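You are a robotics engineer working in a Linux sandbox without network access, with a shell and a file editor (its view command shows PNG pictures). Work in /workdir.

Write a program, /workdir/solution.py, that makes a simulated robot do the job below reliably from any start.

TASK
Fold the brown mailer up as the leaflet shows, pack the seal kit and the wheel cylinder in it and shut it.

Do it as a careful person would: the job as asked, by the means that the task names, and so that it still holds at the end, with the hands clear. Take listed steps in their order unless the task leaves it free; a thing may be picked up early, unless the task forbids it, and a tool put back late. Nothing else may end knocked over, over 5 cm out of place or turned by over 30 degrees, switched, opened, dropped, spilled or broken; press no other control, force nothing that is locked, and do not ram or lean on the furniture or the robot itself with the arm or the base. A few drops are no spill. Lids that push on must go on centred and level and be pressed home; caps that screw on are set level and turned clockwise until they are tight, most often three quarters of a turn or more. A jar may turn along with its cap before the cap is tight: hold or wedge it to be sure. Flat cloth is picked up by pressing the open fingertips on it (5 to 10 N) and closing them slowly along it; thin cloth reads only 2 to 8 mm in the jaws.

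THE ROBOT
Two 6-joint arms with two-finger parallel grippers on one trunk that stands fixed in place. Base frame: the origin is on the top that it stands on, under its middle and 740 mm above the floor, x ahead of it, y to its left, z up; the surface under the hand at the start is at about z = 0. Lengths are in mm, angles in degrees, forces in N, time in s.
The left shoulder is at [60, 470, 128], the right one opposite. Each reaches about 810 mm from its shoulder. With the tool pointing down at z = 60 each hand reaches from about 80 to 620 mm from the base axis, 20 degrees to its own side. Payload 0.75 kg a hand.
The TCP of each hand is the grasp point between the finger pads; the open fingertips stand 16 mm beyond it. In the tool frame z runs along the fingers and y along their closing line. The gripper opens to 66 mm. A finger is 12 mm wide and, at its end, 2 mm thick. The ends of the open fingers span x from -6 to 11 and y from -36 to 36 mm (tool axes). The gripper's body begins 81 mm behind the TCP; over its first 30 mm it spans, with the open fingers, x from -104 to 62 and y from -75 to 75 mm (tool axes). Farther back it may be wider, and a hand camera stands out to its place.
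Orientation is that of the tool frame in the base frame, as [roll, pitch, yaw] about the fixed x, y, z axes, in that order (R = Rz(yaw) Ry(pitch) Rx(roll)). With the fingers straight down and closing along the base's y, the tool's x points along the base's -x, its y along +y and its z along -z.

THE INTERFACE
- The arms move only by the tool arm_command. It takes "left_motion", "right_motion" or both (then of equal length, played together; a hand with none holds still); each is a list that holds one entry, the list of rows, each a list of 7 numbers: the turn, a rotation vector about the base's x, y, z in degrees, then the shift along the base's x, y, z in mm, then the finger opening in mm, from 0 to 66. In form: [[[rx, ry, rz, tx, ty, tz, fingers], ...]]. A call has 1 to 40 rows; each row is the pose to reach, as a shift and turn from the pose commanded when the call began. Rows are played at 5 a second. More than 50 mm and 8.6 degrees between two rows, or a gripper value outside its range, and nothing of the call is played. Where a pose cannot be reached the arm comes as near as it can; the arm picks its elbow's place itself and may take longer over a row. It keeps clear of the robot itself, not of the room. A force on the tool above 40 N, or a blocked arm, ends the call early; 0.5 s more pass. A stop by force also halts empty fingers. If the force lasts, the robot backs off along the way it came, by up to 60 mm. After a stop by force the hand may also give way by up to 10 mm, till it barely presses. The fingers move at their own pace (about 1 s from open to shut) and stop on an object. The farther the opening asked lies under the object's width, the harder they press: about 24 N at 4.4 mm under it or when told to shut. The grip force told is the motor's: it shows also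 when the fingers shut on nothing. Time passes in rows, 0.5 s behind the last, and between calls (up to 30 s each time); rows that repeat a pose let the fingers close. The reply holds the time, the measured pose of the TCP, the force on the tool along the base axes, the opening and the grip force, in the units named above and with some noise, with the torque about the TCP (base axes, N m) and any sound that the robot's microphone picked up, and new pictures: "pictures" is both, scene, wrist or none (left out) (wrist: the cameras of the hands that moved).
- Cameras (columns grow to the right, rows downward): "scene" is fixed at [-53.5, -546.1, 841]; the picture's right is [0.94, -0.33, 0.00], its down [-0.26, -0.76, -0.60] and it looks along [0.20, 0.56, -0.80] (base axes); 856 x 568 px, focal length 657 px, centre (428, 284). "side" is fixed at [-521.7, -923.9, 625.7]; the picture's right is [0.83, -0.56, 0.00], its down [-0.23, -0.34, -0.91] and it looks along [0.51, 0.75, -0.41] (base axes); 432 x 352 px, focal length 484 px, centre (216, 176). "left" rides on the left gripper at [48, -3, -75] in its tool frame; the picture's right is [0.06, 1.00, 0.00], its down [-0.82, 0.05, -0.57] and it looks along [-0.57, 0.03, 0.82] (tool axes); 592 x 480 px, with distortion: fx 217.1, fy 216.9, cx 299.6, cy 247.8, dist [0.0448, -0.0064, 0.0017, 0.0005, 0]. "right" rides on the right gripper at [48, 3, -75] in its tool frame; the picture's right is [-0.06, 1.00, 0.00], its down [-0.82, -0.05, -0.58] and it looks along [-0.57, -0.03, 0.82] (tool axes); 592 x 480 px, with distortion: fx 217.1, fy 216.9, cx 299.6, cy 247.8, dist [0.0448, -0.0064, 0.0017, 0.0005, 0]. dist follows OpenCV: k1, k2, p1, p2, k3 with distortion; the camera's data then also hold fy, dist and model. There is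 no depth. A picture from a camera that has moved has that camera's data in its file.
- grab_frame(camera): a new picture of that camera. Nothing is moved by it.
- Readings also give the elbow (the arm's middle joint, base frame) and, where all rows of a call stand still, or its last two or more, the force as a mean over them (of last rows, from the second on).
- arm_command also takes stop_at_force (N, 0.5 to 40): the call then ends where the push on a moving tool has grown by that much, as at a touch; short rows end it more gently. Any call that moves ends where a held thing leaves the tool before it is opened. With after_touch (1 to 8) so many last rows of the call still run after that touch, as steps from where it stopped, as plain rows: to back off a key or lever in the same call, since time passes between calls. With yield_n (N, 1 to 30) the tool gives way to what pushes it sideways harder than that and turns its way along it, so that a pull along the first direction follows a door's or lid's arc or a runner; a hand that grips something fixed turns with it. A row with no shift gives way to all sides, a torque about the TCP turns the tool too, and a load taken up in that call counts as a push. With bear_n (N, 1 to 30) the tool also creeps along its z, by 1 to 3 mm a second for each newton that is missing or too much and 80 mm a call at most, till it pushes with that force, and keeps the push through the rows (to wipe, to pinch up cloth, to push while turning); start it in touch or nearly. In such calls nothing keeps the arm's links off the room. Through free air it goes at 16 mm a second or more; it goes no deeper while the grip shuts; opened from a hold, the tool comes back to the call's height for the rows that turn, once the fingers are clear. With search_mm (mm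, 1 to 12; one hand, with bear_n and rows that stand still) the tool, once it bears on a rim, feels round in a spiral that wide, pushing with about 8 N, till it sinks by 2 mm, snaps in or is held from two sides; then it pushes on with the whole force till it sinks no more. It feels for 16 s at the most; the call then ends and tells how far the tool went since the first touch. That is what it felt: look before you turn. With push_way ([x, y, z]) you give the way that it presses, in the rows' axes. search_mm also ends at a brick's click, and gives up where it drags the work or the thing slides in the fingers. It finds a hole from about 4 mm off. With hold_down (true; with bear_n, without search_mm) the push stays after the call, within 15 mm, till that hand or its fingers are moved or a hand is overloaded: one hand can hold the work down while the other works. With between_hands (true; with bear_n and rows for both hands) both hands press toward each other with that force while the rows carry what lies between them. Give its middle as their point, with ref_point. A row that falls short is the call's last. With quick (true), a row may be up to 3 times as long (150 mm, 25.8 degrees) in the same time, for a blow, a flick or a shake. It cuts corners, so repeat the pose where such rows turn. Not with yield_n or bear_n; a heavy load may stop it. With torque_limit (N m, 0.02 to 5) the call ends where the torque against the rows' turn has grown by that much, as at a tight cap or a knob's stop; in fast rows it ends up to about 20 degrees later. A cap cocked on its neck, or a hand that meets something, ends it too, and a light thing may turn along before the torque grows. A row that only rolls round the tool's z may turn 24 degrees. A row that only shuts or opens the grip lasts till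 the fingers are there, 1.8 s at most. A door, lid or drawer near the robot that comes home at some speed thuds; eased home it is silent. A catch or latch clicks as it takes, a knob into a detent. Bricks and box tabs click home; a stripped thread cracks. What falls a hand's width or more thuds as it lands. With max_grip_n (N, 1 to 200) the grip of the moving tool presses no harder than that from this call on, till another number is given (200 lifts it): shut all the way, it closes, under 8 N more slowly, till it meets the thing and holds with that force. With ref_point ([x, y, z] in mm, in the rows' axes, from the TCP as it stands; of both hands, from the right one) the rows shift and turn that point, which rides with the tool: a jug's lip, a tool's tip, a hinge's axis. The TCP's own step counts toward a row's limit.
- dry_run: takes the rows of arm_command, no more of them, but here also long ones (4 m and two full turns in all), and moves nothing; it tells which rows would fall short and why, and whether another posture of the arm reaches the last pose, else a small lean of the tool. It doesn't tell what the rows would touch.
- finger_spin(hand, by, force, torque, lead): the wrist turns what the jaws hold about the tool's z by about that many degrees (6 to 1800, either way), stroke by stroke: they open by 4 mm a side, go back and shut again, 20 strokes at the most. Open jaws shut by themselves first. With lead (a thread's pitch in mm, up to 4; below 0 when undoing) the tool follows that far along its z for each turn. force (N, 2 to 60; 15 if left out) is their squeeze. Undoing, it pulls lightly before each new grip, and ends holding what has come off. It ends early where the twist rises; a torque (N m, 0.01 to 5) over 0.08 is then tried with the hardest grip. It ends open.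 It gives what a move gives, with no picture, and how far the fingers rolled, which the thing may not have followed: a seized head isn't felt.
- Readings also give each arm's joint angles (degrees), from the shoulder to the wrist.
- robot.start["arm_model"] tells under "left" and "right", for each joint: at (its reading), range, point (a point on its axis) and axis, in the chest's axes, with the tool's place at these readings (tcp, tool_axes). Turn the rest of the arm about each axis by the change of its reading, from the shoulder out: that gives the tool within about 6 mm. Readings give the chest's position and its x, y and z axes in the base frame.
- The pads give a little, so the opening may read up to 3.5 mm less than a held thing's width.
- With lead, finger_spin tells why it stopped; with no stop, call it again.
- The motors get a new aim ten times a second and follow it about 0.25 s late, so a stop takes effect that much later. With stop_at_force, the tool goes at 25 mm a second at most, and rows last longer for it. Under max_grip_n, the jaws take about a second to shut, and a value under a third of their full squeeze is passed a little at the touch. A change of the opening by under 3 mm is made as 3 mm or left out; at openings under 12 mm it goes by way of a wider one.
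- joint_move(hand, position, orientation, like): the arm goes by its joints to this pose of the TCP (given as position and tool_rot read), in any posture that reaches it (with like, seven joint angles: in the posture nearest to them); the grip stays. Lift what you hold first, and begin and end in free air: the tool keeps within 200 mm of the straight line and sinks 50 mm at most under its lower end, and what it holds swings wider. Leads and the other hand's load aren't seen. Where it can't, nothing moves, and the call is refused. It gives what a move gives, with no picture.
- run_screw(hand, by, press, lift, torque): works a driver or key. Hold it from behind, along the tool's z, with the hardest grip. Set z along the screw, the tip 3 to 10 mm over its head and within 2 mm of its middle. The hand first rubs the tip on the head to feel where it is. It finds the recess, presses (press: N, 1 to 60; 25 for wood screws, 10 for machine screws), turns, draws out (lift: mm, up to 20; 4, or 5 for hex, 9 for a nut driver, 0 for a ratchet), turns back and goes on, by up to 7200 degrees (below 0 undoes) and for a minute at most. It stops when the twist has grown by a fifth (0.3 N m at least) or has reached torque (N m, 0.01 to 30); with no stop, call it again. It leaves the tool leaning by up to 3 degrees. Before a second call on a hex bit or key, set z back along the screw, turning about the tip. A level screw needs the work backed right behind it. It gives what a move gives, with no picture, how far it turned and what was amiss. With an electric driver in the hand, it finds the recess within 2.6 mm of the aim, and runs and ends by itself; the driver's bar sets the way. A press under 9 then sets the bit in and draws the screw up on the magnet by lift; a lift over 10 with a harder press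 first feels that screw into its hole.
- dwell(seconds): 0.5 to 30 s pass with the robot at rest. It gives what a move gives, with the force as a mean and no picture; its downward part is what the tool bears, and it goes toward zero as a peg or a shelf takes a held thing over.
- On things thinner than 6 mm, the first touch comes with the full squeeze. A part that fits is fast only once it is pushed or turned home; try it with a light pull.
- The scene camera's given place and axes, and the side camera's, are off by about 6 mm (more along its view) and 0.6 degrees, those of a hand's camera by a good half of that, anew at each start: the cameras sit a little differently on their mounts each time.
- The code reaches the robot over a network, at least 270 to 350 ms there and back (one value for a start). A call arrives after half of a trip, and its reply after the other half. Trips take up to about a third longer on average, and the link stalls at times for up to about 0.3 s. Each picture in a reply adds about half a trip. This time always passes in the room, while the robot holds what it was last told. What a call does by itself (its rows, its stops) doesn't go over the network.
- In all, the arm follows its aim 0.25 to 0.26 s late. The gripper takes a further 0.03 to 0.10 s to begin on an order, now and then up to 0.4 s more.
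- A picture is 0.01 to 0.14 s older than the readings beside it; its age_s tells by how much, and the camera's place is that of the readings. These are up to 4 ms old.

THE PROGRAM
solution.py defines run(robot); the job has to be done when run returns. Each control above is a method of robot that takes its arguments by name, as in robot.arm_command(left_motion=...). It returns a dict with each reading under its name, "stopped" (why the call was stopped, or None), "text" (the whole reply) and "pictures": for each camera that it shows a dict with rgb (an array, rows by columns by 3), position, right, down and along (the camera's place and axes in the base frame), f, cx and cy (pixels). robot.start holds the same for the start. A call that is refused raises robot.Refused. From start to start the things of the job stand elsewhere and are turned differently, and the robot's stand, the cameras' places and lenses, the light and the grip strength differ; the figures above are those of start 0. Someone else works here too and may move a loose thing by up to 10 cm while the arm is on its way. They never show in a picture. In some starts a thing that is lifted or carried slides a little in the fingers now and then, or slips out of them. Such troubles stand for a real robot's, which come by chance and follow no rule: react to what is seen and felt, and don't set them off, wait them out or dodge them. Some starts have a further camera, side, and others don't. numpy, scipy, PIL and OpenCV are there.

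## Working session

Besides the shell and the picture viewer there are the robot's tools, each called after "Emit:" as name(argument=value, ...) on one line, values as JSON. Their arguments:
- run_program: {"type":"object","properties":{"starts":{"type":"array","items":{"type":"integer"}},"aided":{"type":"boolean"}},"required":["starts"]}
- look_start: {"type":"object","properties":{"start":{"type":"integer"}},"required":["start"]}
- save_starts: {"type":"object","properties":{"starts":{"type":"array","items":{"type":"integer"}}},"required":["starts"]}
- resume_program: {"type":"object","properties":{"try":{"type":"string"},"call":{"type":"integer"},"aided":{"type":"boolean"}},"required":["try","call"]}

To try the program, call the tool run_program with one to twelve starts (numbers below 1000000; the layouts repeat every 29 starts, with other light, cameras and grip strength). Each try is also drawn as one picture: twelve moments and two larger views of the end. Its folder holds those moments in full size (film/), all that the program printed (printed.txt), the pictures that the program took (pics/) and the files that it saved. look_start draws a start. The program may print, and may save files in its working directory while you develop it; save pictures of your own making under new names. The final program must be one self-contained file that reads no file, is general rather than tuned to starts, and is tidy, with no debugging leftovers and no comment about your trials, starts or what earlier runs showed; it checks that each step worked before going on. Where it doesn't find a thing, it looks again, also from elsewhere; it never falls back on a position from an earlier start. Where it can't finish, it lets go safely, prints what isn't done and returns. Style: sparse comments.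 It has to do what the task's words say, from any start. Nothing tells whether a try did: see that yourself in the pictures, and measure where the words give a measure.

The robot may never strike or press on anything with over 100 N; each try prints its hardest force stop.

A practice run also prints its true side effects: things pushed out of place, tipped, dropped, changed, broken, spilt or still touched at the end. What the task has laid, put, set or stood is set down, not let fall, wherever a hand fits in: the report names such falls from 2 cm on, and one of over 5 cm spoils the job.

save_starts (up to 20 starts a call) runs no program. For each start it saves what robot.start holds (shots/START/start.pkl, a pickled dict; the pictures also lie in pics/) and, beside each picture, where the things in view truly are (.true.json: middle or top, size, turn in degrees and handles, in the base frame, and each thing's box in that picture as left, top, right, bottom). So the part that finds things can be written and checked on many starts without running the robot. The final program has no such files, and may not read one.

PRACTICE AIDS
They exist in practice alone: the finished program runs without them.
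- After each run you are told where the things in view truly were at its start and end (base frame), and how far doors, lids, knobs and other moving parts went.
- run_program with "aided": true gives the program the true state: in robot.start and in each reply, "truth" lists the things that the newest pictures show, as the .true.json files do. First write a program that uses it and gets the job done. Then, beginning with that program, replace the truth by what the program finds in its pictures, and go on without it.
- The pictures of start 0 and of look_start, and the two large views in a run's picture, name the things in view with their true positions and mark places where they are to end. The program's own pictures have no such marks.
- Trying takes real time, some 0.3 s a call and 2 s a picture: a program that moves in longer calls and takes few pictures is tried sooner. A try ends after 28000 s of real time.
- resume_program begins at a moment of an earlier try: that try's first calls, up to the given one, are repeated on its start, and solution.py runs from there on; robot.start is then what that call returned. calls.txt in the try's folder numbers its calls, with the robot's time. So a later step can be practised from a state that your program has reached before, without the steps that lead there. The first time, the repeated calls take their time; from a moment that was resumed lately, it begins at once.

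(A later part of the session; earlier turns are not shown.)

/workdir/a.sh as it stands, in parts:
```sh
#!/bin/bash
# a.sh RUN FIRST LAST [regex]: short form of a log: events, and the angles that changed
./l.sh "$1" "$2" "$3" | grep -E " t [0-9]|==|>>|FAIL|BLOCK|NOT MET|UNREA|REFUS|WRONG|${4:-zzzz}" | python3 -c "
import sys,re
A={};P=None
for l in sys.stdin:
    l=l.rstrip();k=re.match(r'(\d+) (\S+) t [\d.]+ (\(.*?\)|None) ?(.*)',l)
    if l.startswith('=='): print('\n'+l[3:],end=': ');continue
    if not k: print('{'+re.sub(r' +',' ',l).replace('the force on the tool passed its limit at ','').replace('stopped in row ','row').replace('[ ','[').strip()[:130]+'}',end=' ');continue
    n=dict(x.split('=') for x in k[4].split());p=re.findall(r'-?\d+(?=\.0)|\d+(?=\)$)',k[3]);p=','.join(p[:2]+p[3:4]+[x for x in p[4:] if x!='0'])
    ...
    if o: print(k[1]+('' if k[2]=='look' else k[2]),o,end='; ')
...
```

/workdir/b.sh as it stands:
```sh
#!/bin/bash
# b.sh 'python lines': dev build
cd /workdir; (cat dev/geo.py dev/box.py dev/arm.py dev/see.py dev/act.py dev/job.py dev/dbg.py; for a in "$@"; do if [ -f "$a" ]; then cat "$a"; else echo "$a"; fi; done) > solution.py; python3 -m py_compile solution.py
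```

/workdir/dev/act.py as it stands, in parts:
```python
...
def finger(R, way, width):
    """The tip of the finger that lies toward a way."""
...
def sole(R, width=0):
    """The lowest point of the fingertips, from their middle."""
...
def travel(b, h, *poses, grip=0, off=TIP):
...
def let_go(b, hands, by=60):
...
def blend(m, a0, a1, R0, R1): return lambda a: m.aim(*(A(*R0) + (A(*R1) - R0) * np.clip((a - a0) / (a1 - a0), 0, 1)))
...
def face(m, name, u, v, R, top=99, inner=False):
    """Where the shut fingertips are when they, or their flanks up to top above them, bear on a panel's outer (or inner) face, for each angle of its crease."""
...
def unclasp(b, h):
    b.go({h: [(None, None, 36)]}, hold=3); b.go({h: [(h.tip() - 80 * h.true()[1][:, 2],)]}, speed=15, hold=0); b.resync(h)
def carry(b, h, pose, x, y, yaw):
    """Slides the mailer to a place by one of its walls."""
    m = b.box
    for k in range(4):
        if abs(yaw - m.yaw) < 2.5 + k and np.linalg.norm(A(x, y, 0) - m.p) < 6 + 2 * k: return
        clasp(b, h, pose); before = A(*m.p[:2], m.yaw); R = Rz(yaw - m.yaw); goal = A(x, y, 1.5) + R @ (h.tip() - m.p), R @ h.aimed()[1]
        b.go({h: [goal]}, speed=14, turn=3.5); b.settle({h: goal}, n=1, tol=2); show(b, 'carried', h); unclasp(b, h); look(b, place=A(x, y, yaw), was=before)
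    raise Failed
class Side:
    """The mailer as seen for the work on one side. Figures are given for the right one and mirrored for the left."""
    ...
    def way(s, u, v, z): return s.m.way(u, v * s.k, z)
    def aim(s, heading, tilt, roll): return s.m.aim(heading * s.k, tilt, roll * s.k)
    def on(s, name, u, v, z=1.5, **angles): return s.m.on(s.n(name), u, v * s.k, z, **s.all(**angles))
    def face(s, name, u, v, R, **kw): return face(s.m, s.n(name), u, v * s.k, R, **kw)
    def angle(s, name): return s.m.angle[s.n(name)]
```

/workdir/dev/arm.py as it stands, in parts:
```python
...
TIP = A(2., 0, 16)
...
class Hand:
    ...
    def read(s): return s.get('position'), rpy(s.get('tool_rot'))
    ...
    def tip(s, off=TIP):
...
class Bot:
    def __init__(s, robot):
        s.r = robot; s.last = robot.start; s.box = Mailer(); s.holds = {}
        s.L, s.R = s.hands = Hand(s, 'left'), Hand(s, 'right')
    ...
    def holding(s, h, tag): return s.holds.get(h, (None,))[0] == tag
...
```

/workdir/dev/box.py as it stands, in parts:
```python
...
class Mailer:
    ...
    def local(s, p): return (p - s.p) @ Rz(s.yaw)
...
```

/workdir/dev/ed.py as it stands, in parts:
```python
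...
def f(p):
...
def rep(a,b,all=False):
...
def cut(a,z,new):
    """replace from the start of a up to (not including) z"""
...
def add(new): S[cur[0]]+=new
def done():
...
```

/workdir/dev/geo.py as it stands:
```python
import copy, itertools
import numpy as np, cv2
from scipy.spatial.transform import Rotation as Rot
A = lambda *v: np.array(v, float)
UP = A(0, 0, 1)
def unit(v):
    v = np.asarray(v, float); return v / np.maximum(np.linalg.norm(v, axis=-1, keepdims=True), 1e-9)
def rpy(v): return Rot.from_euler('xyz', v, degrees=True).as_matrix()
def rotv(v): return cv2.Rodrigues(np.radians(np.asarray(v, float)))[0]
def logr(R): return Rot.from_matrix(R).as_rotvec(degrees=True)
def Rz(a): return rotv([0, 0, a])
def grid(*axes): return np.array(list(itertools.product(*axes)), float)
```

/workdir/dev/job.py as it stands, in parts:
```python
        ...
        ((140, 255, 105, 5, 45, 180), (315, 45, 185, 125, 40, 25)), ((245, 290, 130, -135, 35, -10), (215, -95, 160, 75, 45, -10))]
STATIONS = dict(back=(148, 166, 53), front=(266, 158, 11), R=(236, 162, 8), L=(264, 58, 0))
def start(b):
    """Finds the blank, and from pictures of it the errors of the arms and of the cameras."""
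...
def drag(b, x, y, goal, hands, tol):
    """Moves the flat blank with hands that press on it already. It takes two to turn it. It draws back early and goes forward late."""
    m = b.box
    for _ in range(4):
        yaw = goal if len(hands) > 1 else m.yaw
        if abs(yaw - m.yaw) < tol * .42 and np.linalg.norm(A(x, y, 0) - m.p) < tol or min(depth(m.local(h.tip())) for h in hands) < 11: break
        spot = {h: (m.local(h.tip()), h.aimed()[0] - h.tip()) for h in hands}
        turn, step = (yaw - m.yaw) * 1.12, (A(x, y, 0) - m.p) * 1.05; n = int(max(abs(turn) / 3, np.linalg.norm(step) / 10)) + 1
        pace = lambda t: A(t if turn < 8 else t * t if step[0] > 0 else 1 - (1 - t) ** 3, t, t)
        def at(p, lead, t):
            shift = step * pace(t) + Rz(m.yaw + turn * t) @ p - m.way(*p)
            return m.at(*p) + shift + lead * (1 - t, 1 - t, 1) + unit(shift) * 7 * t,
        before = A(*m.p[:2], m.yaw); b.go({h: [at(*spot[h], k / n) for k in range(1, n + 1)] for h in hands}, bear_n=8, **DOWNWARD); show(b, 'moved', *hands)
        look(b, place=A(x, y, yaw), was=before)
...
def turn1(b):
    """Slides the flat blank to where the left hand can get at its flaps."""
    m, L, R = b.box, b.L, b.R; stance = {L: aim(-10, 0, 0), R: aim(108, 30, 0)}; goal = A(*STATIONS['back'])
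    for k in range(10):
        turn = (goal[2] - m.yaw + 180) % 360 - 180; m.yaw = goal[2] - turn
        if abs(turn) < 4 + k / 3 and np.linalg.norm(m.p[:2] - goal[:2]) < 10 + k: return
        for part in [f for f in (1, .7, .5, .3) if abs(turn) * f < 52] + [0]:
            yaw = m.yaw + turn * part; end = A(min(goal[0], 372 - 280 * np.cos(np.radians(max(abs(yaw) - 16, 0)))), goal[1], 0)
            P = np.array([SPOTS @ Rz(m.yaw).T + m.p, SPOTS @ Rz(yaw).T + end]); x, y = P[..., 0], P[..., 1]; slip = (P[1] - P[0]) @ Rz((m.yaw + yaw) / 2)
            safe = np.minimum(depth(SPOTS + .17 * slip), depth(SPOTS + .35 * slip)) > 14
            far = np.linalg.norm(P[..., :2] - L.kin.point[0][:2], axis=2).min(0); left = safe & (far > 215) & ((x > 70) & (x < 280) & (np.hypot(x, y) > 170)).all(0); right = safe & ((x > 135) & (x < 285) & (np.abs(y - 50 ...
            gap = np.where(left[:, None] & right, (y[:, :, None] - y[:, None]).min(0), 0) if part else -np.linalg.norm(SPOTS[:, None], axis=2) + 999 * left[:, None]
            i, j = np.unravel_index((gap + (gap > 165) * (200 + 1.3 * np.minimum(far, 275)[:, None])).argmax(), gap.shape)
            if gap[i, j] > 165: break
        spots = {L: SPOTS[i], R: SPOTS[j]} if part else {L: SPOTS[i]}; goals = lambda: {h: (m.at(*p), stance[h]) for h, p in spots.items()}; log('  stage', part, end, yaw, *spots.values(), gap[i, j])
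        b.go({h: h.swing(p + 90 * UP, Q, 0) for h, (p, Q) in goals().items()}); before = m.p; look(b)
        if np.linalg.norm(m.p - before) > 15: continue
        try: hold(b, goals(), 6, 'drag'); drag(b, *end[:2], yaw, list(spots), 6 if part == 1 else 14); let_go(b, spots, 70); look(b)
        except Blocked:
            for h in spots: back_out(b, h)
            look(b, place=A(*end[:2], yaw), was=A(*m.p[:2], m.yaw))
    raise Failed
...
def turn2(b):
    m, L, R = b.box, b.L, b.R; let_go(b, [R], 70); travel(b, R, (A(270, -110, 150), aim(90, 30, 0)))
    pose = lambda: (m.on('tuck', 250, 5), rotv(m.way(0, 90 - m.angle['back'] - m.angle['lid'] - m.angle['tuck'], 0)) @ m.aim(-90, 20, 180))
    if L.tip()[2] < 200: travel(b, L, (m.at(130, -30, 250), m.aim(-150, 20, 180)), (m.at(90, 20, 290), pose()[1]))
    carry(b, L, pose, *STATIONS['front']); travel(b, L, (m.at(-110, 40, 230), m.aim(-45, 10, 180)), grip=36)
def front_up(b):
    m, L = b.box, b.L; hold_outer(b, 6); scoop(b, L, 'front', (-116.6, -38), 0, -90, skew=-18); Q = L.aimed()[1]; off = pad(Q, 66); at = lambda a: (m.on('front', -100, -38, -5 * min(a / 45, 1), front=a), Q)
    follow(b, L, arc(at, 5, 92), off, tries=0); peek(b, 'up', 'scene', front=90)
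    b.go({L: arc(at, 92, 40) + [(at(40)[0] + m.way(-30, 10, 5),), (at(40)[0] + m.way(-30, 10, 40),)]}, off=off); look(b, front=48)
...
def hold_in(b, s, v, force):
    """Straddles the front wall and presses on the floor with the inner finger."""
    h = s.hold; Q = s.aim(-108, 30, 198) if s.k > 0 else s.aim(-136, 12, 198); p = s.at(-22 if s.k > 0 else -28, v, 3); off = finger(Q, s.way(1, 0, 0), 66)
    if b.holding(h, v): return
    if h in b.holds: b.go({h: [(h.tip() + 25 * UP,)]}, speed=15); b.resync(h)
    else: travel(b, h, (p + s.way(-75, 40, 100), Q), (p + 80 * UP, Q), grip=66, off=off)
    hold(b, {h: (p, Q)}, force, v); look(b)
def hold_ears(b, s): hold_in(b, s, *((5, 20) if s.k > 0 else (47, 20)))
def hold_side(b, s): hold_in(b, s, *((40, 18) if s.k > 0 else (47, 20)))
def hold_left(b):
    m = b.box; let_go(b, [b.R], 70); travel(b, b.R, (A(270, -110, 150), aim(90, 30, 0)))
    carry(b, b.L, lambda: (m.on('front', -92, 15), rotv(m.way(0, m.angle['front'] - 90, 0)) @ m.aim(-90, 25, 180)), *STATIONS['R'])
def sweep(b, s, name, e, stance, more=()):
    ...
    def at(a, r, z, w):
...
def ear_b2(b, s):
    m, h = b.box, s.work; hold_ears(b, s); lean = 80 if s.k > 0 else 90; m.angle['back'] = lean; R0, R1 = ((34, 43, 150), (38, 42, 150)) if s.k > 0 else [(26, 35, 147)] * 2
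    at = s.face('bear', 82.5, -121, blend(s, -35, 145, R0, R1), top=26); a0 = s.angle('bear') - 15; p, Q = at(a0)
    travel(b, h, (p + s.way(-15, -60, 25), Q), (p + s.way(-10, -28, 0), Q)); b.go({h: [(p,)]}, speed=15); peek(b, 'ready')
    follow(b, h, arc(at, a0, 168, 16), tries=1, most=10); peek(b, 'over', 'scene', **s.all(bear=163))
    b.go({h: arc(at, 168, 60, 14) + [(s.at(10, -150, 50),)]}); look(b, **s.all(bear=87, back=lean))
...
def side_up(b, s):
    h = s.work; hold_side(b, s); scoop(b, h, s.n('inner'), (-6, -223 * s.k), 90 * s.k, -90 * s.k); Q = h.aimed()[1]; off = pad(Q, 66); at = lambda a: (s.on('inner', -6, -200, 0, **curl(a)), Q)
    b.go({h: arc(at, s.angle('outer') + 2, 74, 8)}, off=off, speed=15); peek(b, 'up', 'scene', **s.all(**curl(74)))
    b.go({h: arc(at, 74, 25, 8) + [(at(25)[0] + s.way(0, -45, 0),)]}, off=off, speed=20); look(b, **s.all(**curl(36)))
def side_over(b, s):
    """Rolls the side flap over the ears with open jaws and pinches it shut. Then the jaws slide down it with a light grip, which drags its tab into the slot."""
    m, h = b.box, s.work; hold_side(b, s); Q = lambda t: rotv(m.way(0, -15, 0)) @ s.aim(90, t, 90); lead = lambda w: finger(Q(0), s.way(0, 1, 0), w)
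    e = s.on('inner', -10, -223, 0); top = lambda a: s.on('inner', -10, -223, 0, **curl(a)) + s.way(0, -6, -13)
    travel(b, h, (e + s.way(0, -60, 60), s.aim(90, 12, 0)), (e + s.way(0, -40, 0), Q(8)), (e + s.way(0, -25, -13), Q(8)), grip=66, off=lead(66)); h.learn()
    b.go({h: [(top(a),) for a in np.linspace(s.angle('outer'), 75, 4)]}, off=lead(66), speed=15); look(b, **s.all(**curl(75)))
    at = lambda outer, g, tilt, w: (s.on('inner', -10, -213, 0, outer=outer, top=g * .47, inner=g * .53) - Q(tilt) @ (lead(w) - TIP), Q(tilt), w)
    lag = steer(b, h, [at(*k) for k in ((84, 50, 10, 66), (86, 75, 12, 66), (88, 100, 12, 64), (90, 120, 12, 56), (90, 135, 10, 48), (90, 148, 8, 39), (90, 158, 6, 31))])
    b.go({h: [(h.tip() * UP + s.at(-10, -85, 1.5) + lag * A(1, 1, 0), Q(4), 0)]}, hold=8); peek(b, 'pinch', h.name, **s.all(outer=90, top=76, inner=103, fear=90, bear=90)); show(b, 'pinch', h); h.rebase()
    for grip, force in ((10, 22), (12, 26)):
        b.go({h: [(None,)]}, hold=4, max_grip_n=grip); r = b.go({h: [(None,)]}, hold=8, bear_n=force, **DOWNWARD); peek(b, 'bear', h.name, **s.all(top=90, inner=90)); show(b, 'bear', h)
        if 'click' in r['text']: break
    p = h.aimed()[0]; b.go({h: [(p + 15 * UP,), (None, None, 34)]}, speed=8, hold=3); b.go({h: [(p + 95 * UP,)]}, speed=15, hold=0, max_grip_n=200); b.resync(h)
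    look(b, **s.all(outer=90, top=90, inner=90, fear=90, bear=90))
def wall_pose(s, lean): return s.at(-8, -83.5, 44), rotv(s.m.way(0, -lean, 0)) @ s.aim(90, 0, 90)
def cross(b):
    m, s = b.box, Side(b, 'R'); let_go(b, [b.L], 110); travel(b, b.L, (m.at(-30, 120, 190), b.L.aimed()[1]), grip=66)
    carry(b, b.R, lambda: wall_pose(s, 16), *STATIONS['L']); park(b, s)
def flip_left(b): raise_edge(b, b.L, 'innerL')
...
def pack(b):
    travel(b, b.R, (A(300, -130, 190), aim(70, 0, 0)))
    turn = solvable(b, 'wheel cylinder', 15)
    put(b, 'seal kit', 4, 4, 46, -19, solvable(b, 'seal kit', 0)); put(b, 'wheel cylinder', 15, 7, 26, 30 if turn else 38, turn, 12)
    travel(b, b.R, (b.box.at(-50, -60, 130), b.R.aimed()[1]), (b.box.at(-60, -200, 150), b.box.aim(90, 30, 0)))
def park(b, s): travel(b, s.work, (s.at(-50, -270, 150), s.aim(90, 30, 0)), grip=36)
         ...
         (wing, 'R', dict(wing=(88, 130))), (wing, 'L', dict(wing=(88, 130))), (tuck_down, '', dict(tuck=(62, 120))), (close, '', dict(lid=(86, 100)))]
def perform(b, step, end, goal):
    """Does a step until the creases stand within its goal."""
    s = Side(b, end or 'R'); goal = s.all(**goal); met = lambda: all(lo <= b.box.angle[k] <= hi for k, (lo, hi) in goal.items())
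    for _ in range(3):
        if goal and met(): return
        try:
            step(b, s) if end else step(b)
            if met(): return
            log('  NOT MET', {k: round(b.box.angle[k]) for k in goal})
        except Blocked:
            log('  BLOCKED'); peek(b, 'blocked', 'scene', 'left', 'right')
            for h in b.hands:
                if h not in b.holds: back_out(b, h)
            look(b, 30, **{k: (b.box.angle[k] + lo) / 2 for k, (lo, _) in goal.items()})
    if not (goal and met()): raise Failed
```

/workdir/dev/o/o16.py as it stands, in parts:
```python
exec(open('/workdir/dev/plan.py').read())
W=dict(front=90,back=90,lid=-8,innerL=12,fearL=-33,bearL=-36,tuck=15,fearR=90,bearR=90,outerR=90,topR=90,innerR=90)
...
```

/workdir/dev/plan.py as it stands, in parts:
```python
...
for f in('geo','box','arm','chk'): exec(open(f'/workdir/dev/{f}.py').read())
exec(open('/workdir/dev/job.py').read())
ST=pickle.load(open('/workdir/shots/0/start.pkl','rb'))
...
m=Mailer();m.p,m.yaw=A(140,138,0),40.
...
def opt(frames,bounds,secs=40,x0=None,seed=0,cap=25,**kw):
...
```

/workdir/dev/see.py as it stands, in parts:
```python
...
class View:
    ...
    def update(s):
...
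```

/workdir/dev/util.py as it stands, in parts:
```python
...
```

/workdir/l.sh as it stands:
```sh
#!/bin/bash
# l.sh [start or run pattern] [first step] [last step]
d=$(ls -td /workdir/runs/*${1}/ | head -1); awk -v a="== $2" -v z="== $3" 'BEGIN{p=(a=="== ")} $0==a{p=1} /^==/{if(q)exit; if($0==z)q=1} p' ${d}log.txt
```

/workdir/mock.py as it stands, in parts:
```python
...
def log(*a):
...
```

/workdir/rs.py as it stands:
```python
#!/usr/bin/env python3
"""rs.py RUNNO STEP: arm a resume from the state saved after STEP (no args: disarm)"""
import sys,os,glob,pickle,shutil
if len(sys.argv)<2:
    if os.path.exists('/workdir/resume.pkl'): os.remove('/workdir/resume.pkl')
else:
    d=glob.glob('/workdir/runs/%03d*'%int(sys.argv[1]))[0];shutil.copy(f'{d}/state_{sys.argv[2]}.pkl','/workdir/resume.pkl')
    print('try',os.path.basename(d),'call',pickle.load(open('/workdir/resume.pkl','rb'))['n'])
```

```bash
cd /workdir; ls dev/o; cat > dev/o/e2.py <<'E'
exec(open('/workdir/dev/plan.py').read().replace("exec(open('/workdir/dev/job.py').read())","exec(open('/workdir/dev/act.py').read())"))
class B: box=m;L=R=None
s=Side(B,'R')
def frames(x,y,yaw,u,v,hd,tl,ro,h0,t0,r0,h1,t1,r1):
    m.p,m.yaw=A(x,y,0),yaw
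    Q=m.aim(hd,tl,ro);L=(m.at(u,v,3)-sole(Q,0),Q,66,finger(Q,m.way(1,0,0),66));base=dict(back=93,lid=1,tuck=10,front=88,fearR=-38,fearL=-38,bearL=-38,innerR=14,bearR=-38)
    out=[(base,dict(L=L))]
    for back,a in((82,30),(82,100),(82,168),(93,168)):
        k=dict(base,back=back,bearR=a);m.angle.update(k);p,R=s.face('bear',82.5,-121,blend(s,-35,145,(h0,t0,r0),(h1,t1,r1)),top=26)(a);out.append((k,dict(L=L,R=(p,R,0,TIP))))
    return out
x0=[236,162,8,-22,5,-108,30,198,34,43,150,38,42,150]
bd=dict(x=(236,236.1),y=(162,162.1),yaw=(8,8.1),u=(-32,-20),v=(0,float(sys.argv[1])),hd=(-140,-80),tl=(15,42),ro=(160,230),h0=(20,50),t0=(30,55),r0=(120,180),h1=(20,55),t1=(30,55),r1=(120,180))
opt(frames,bd,0,x0=x0,skip=('base','bearR','fearR'),goods=False)
opt(frames,bd,45,x0=x0,skip=('base','bearR','fearR'),goods=False)
E
python3 dev/o/e2.py 8 & python3 dev/o/e2.py 22; wait
```

```text
o14.py
o15.py
o16.py
tour.py
-3 x=236 y=162 yaw=8 u=-22 v=5 hd=-108 tl=30 ro=198 h0=34 t0=43 r0=150 h1=38 t1=42 r1=150 | 4hh:1(cam/rail) 3hh:1(cam/rail) 4Rbox:3(cam/wingR) 0Lbox:4(rail/lid) 4Lbox:4(rail/lid) 1Lbox:7(rail/front)
5 x=236 y=162 yaw=8 u=-32 v=22 hd=-97 tl=15 ro=163 h0=29 t0=48 r0=160 h1=36 t1=45 r1=138 | 4Rbox:8(rail/front) 3Rbox:11(block/front) 0Lbox:14(rail/front) 1Lbox:14(rail/front) 2Lbox:14(rail/front) 3Lbox:14(rail/front)
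4 x=236 y=162 yaw=8 u=-28 v=20 hd=-109 tl=16 ro=173 h0=46 t0=36 r0=173 h1=39 t1=46 r1=130 | 4Rbox:8(rail/front) 0Lbox:11(rail/lid) 4Lbox:11(rail/lid) 3Rbox:11(block/front) 1Rbox:12(cam/wingR) 1Rwp:12(/)
-3 x=236 y=162 yaw=8 u=-22 v=5 hd=-108 tl=30 ro=198 h0=34 t0=43 r0=150 h1=38 t1=42 r1=150 | 4hh:1(cam/rail) 3hh:1(cam/rail) 4Rbox:3(cam/wingR) 0Lbox:4(rail/lid) 4Lbox:4(rail/lid) 1Lbox:7(rail/front)
5 x=236 y=162 yaw=8 u=-32 v=8 hd=-112 tl=15 ro=176 h0=27 t0=40 r0=136 h1=41 t1=48 r1=123 | 4Rbox:7(cam/wingR) 3Rbox:12(block/front) 0Lbox:14(rail/front) 1Lbox:14(rail/front) 2Lbox:14(rail/front) 3Lbox:14(rail/front)
4 x=236 y=162 yaw=8 u=-31 v=7 hd=-104 tl=15 ro=168 h0=27 t0=51 r0=165 h1=41 t1=47 r1=130 | 4Rbox:7(rail/front) 3Rbox:11(block/front) 0Lbox:13(rail/front) 1Lbox:13(rail/front) 2Lbox:13(rail/front) 3Lbox:13(rail/front)
```

```bash
cd /workdir; sed -i "s/ro=(160,230)/ro=(4,14)/; s/    Q=m.aim(hd,tl,ro);/    Q=m.aim(hd,tl,180+np.degrees(np.arcsin(min(1,ro\/66\/np.sin(np.radians(tl))))));/; s/-108,30,198,34/-108,30,10,34/; s/tl=(15,42)/tl=(10,42)/" dev/o/e2.py; python3 dev/o/e2.py 8 & python3 dev/o/e2.py 18; wait
```

```text
-3 x=236 y=162 yaw=8 u=-22 v=5 hd=-108 tl=30 ro=10 h0=34 t0=43 r0=150 h1=38 t1=42 r1=150 | 4hh:1(cam/rail) 3hh:1(cam/rail) 4Rbox:3(cam/wingR) 0Lbox:4(rail/lid) 4Lbox:4(rail/lid) 1Lbox:7(rail/front)
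3 x=236 y=162 yaw=8 u=-27 v=8 hd=-111 tl=28 ro=10 h0=41 t0=31 r0=128 h1=43 t1=48 r1=150 | 4Rbox:8(cam/wingR) 3hh:9(cam/rail) 0Lbox:10(rail/front) 1Lbox:10(rail/front) 2Lbox:10(rail/front) 3Lbox:10(rail/front)
2 x=236 y=162 yaw=8 u=-30 v=8 hd=-111 tl=29 ro=12 h0=36 t0=37 r0=167 h1=45 t1=46 r1=163 | 4Rbox:7(rail/front) 0Lbox:9(rail/front) 1Lbox:9(rail/front) 2Lbox:9(rail/front) 3Lbox:9(rail/front) 4Lbox:9(rail/front)
-3 x=236 y=162 yaw=8 u=-22 v=5 hd=-108 tl=30 ro=10 h0=34 t0=43 r0=150 h1=38 t1=42 r1=150 | 4hh:1(cam/rail) 3hh:1(cam/rail) 4Rbox:3(cam/wingR) 0Lbox:4(rail/lid) 4Lbox:4(rail/lid) 1Lbox:7(rail/front)
4 x=236 y=162 yaw=8 u=-32 v=18 hd=-114 tl=22 ro=7 h0=30 t0=37 r0=173 h1=43 t1=45 r1=165 | 4Rbox:8(cam/wingR) 4hh:11(cam/rail) 3Rbox:11(rail/front) 0Lbox:12(rail/lid) 4Lbox:12(rail/lid) 3hh:12(cam/rail)
3 x=236 y=162 yaw=8 u=-30 v=18 hd=-109 tl=26 ro=12 h0=28 t0=30 r0=151 h1=43 t1=48 r1=153 | 4Rbox:7(rail/front) 0Lbox:11(rail/front) 1Lbox:11(rail/front) 2Lbox:11(rail/front) 3Lbox:11(rail/front) 4Lbox:11(rail/front)
```

```bash
cd /workdir; grep -h ">>" runs/078*/log.txt | sed 's/^[0-9]* //; s/[0-9.]\+/N/g' | cut -c1-150 | sort | uniq -c | sort -rn | head -20; ./a.sh t14 | cut -c1-420
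```

```text
     13 >> left hand out of reach, approached as far as the arm can: row N (row N: the arm would meet the robot's body; short by N mm and N degrees)
     10 >> stopped in row N (left hand): the force on the tool passed its limit at N N 
      1 >> stopped in row N (right hand): the force on the tool passed its limit at N N  (hand on the other arm)
      1 >> stopped in row N (right hand): the force on the tool passed its limit at N N 
      1 >> right hand out of reach, approached as far as the arm can: row N (row N: the arm can't take that pose from this posture; short by N mm and N degree

start: 
turn1: 24 (87,186,-8); 32 (89,176,21); 38 (89,174,21); 50 (125,186,47); 54 (144,170,50); 58 (146,168,53); 64 (147,167,53); 
flips: 84 (145,163,54) innerR=13; 102 (152,168,54) front=7; 121 (146,155,54) tuck=15; 
back_up: 128 (146,158,55); 138 back=23 tuck=17; 
back_over: 142down (146,157,55) back=66 lid=3; 160 (145,150,57) back=94 tuck=14 bearL=-38 bearR=-38; 
turn2: 174 (270,173,17) back=90; 178 (272,166,17); 182 (270,164,17,3) front=3; 188 (268,165,18) front=6 back=88; 
front_up: 196 (268,167,18); 213 (269,166,18) front=17 back=80; 232 (274,170,16) front=40 back=85; 
front_over: 256 (275,170,15) front=93 fearL=-37 fearR=-37; 
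hold_left: 270 (261,169,20); 274 (237,174,22) front=84; 278 (236,176,22) fearR=-44; 282 (235,177,22) fearR=-59; {283 >> row7 (right hand): 40 N} {BLOCKED} 286blocked (235,178,22) fearR=-70; 293 (232,187,16) fearR=-38; 301 (232,190,16); 313 (233,181,16); 317 (232,171,17); 321 (229,167,16); 325 (228,167,15); 329 (230,166,15); 336 (231,165,15); 
wing_backR: 342 (232,164,15) back=79 lid=-15 wingR=-2; 
ear_b1R: 358 (233,164,15) back=88 bearR=48; 
ear_b2R: {370 >> row2 (right hand): 40 N (hand on the other arm)} {BLOCKED} 374blocked (246,158,17) front=80 back=78 bearL=-32 bearR=79; 379 (246,157,17); 
ear_fR: 401 (246,155,17) fearR=78; 
front_uprightR: 411 front=92 fearL=-66; 
back_uprightR: {UNREACHABLE right [407.8 131.8 177.2] [51.8 57. 15.6 27.9 72.6 -9.1] 1.7780888257663179} {UNREACHABLE right [405.2 140.2 175.9] [52.6 55.6 19. 27.6 70.5 -9.3] 5.793648556390551} {UNREACHABLE right [402.7 148.5 174.7] [53.3 56.2 18.5 27.4 69.1 -8.8] 5.129012731992879} {UNREACHABLE right [394.2 145.9 177. ] [53.8 60.5 8.7 26.2 74.8 -5.7] 5.5089830924423495} {UNREACHABLE right [393.1 145.6 174.7] [53.8 5
side_upR: 426 (247,146,19) front=88 back=90 fearL=-37; 436 (248,146,19) front=84 back=84 outerR=34 innerR=15; 
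side_overR: 443 (248,145,19) front=81 back=82 fearR=86 bearR=86 outerR=75 topR=9 innerR=28; 452pinch (248,144,19) fearR=90 bearR=90 outerR=90 topR=70 innerR=110; 462 (248,145,19) topR=72 innerR=107; 
cross: 470 (247,146,19); 478 (247,147,19) topR=68 innerR=112; 482 (265,67,0,3); 486 (257,-21,-18,5); 490 (220,-101,-34,10) topR=74 innerR=106; 494 (159,-168,-53,11) topR=77 innerR=103; {495 >> right hand out of reach, approached as far as the arm can: row 1 (row 1: the arm can't take that pose from this posture; sh} 501 (138,-146,-42,7) back=78 lid=-13 bearR=79; 
flip_left: 506 (138,-146,-42,6); {507 >> left hand out of reach, approached as far as the arm can: row 5 (row 5: the arm would meet the robot's body; short by 9.0 m} {508 >> left hand out of reach, approached as far as the arm can: row 1 (row 1: the arm would meet the robot's body; short by 16.0 } {509 >> left hand out of reach, approached as far as the arm can: row 1 (row 1: the arm would meet the robot's body; shor
```

```bash
cd /workdir/dev; python3 - <<'E'
from ed import *
f('dev/job.py')
cut("    pose = lambda: (m.on('tuck', 250, 5)", "def front_up(b):", """    pose = lambda: (m.on('tuck', 250, 5), rotv(m.way(0, 90 - m.angle['back'] - m.angle['lid'] - m.angle['tuck'], 0)) @ m.aim(-90, 14, 0))
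    if L.tip()[2] < 200 and m.local(L.tip())[0] > 50: travel(b, L, (m.at(130, -30, 255), m.aim(-150, 20, 60)))
    elif L.tip()[2] < 200: travel(b, L, (m.at(-70, 40, 265), pose()[1]))
    carry(b, L, pose, 'front'); travel(b, L, (m.at(-110, 40, 230), m.aim(-45, 10, -45)), grip=36)
""")
rep("""carry(b, b.L, lambda: (m.on('front', -92, 15), rotv(m.way(0, m.angle['front'] - 90, 0)) @ m.aim(-90, 25, 180)), *STATIONS['R'])""",
    """carry(b, b.L, lambda: (m.on('front', -92, 15), rotv(m.way(0, -4, 0)) @ m.aim(-90, 25, 180)), 'R')""")
rep("carry(b, b.R, lambda: wall_pose(s, 16), *STATIONS['L'])", "carry(b, b.R, lambda: wall_pose(s, 16), 'L')")
rep("Q = s.aim(-108, 30, 198) if s.k > 0 else s.aim(-136, 12, 198); p = s.at(-22 if s.k > 0 else -28, v, 3)", "Q = s.aim(-114, 22, 197) if s.k > 0 else s.aim(-136, 12, 198); p = s.at(-30, v, 3)")
rep("((5, 20) if s.k > 0", "((14, 20) if s.k > 0")
rep("((34, 43, 150), (38, 42, 150)) if", "((34, 40, 155), (41, 45, 155)) if")
rep("[(at(25)[0] + s.way(0, -45, 0),)]}, off=off, speed=20)", "[(at(25)[0] + s.way(0, -45, z),) for z in (0, 90)]}, off=off, speed=20)")
rep("STATIONS = dict(back=(148, 166, 53), front=(266, 158, 11), R=(236, 162, 8), L=(264, 58, 0))\n", "")
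rep("goal = A(*STATIONS['back'])", "goal = A(*STATIONS['back']); b.station = 'back'")
rep("""        if 'click' in r['text']: break
""", """        if 'click' in r['text']: b.seated.add(s.end); break
""")
rep("""        try:
            step(b, s) if end""", """        try:
            if step not in MOVERS.values() and astray(b): log('  ASTRAY'); clear(b); MOVERS[b.station](b)
            step(b, s) if end""")
rep("def perform(", """MOVERS = dict(back=turn1, front=turn2, R=hold_left, L=cross)
def astray(b):
    if not b.station or b.station == 'back' and b.box.angle['back'] > 12 or b.packed: return False
    x, y, yaw = STATIONS[b.station]; return abs(yaw - b.box.yaw) > 11 or np.linalg.norm(A(x, y, 0) - b.box.p) > 30
def clear(b):
    for h in b.hands: unclasp(b, h) if b.holding(h, 'wall') else let_go(b, [h], 110)
def perform(""")
rep("    travel(b, b.R, (b.box.at(-50, -60, 130)", "    b.packed = True; travel(b, b.R, (b.box.at(-50, -60, 130)")
f('dev/act.py')
rep("def carry(b, h, pose, x, y, yaw):", "STATIONS = dict(back=(148, 166, 53), front=(266, 158, 11), R=(236, 162, 8), L=(264, 58, 0))\ndef carry(b, h, pose, station):")
rep("""    m = b.box
    for k in range(4):
        if abs(yaw""", """    m, b.station = b.box, station; x, y, yaw = STATIONS[station]
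    for k in range(4):
        if abs(yaw""")
f('dev/arm.py')
rep("s.holds = {}", "s.holds = {}; s.seated = set(); s.station = s.packed = None")
done()
E
cd ..; ./b.sh 'look = true_look'; time SUM=1 ./mock.py 6
```

```text
mock ok
flips lwp 6; flips lfix 20(rail/polefoot); back_over lway 4(tip/tuck); front_over lfix 9(block/pole); ear_b1R lway 3(rail/tuck); ear_b2R hh 12(cam/rail); ear_fR rwp 5; side_overR hh 17(cam/rail); ear_b2L hh 18(rail/cam); side_overL hh 18(rail/cam)
turn1 r l11:-3; back_up l l2:-4,l14:-4,l24:-2,l27:1,l10:3; back_over l l14:-15,l24:-2; front_up r l11:2; hold_left r l11:3; ear_b1R r l11:-8,g22:4; ear_fR r g22:0; back_uprightR r l11:-9; wingR r l4:3
left [  -3.  -59.   62.  -82.   16. -152.] [136.  40. 163. 139. 106. 157.] maxstep [12.  9.  8. 20. 10. 20.]
right [  31.  -25.   36.  -55.   15. -133.] [ 95.  49. 136. 129. 104. 133.] maxstep [ 5.  9. 20. 14. 12. 19.]
real	0m31.094s
user	0m31.085s
sys	0m0.136s
```

```bash
cd /workdir/dev; python3 - <<'E'
from ed import *
f('dev/job.py')
rep("(p + 80 * UP, Q), grip=66, off=off)", "(p + s.way(-8, 0, 74), Q), grip=66, off=off)")
done()
E
cd ..; ./b.sh 'look = true_look'; ./rs.py
```

```text
(no output)
```

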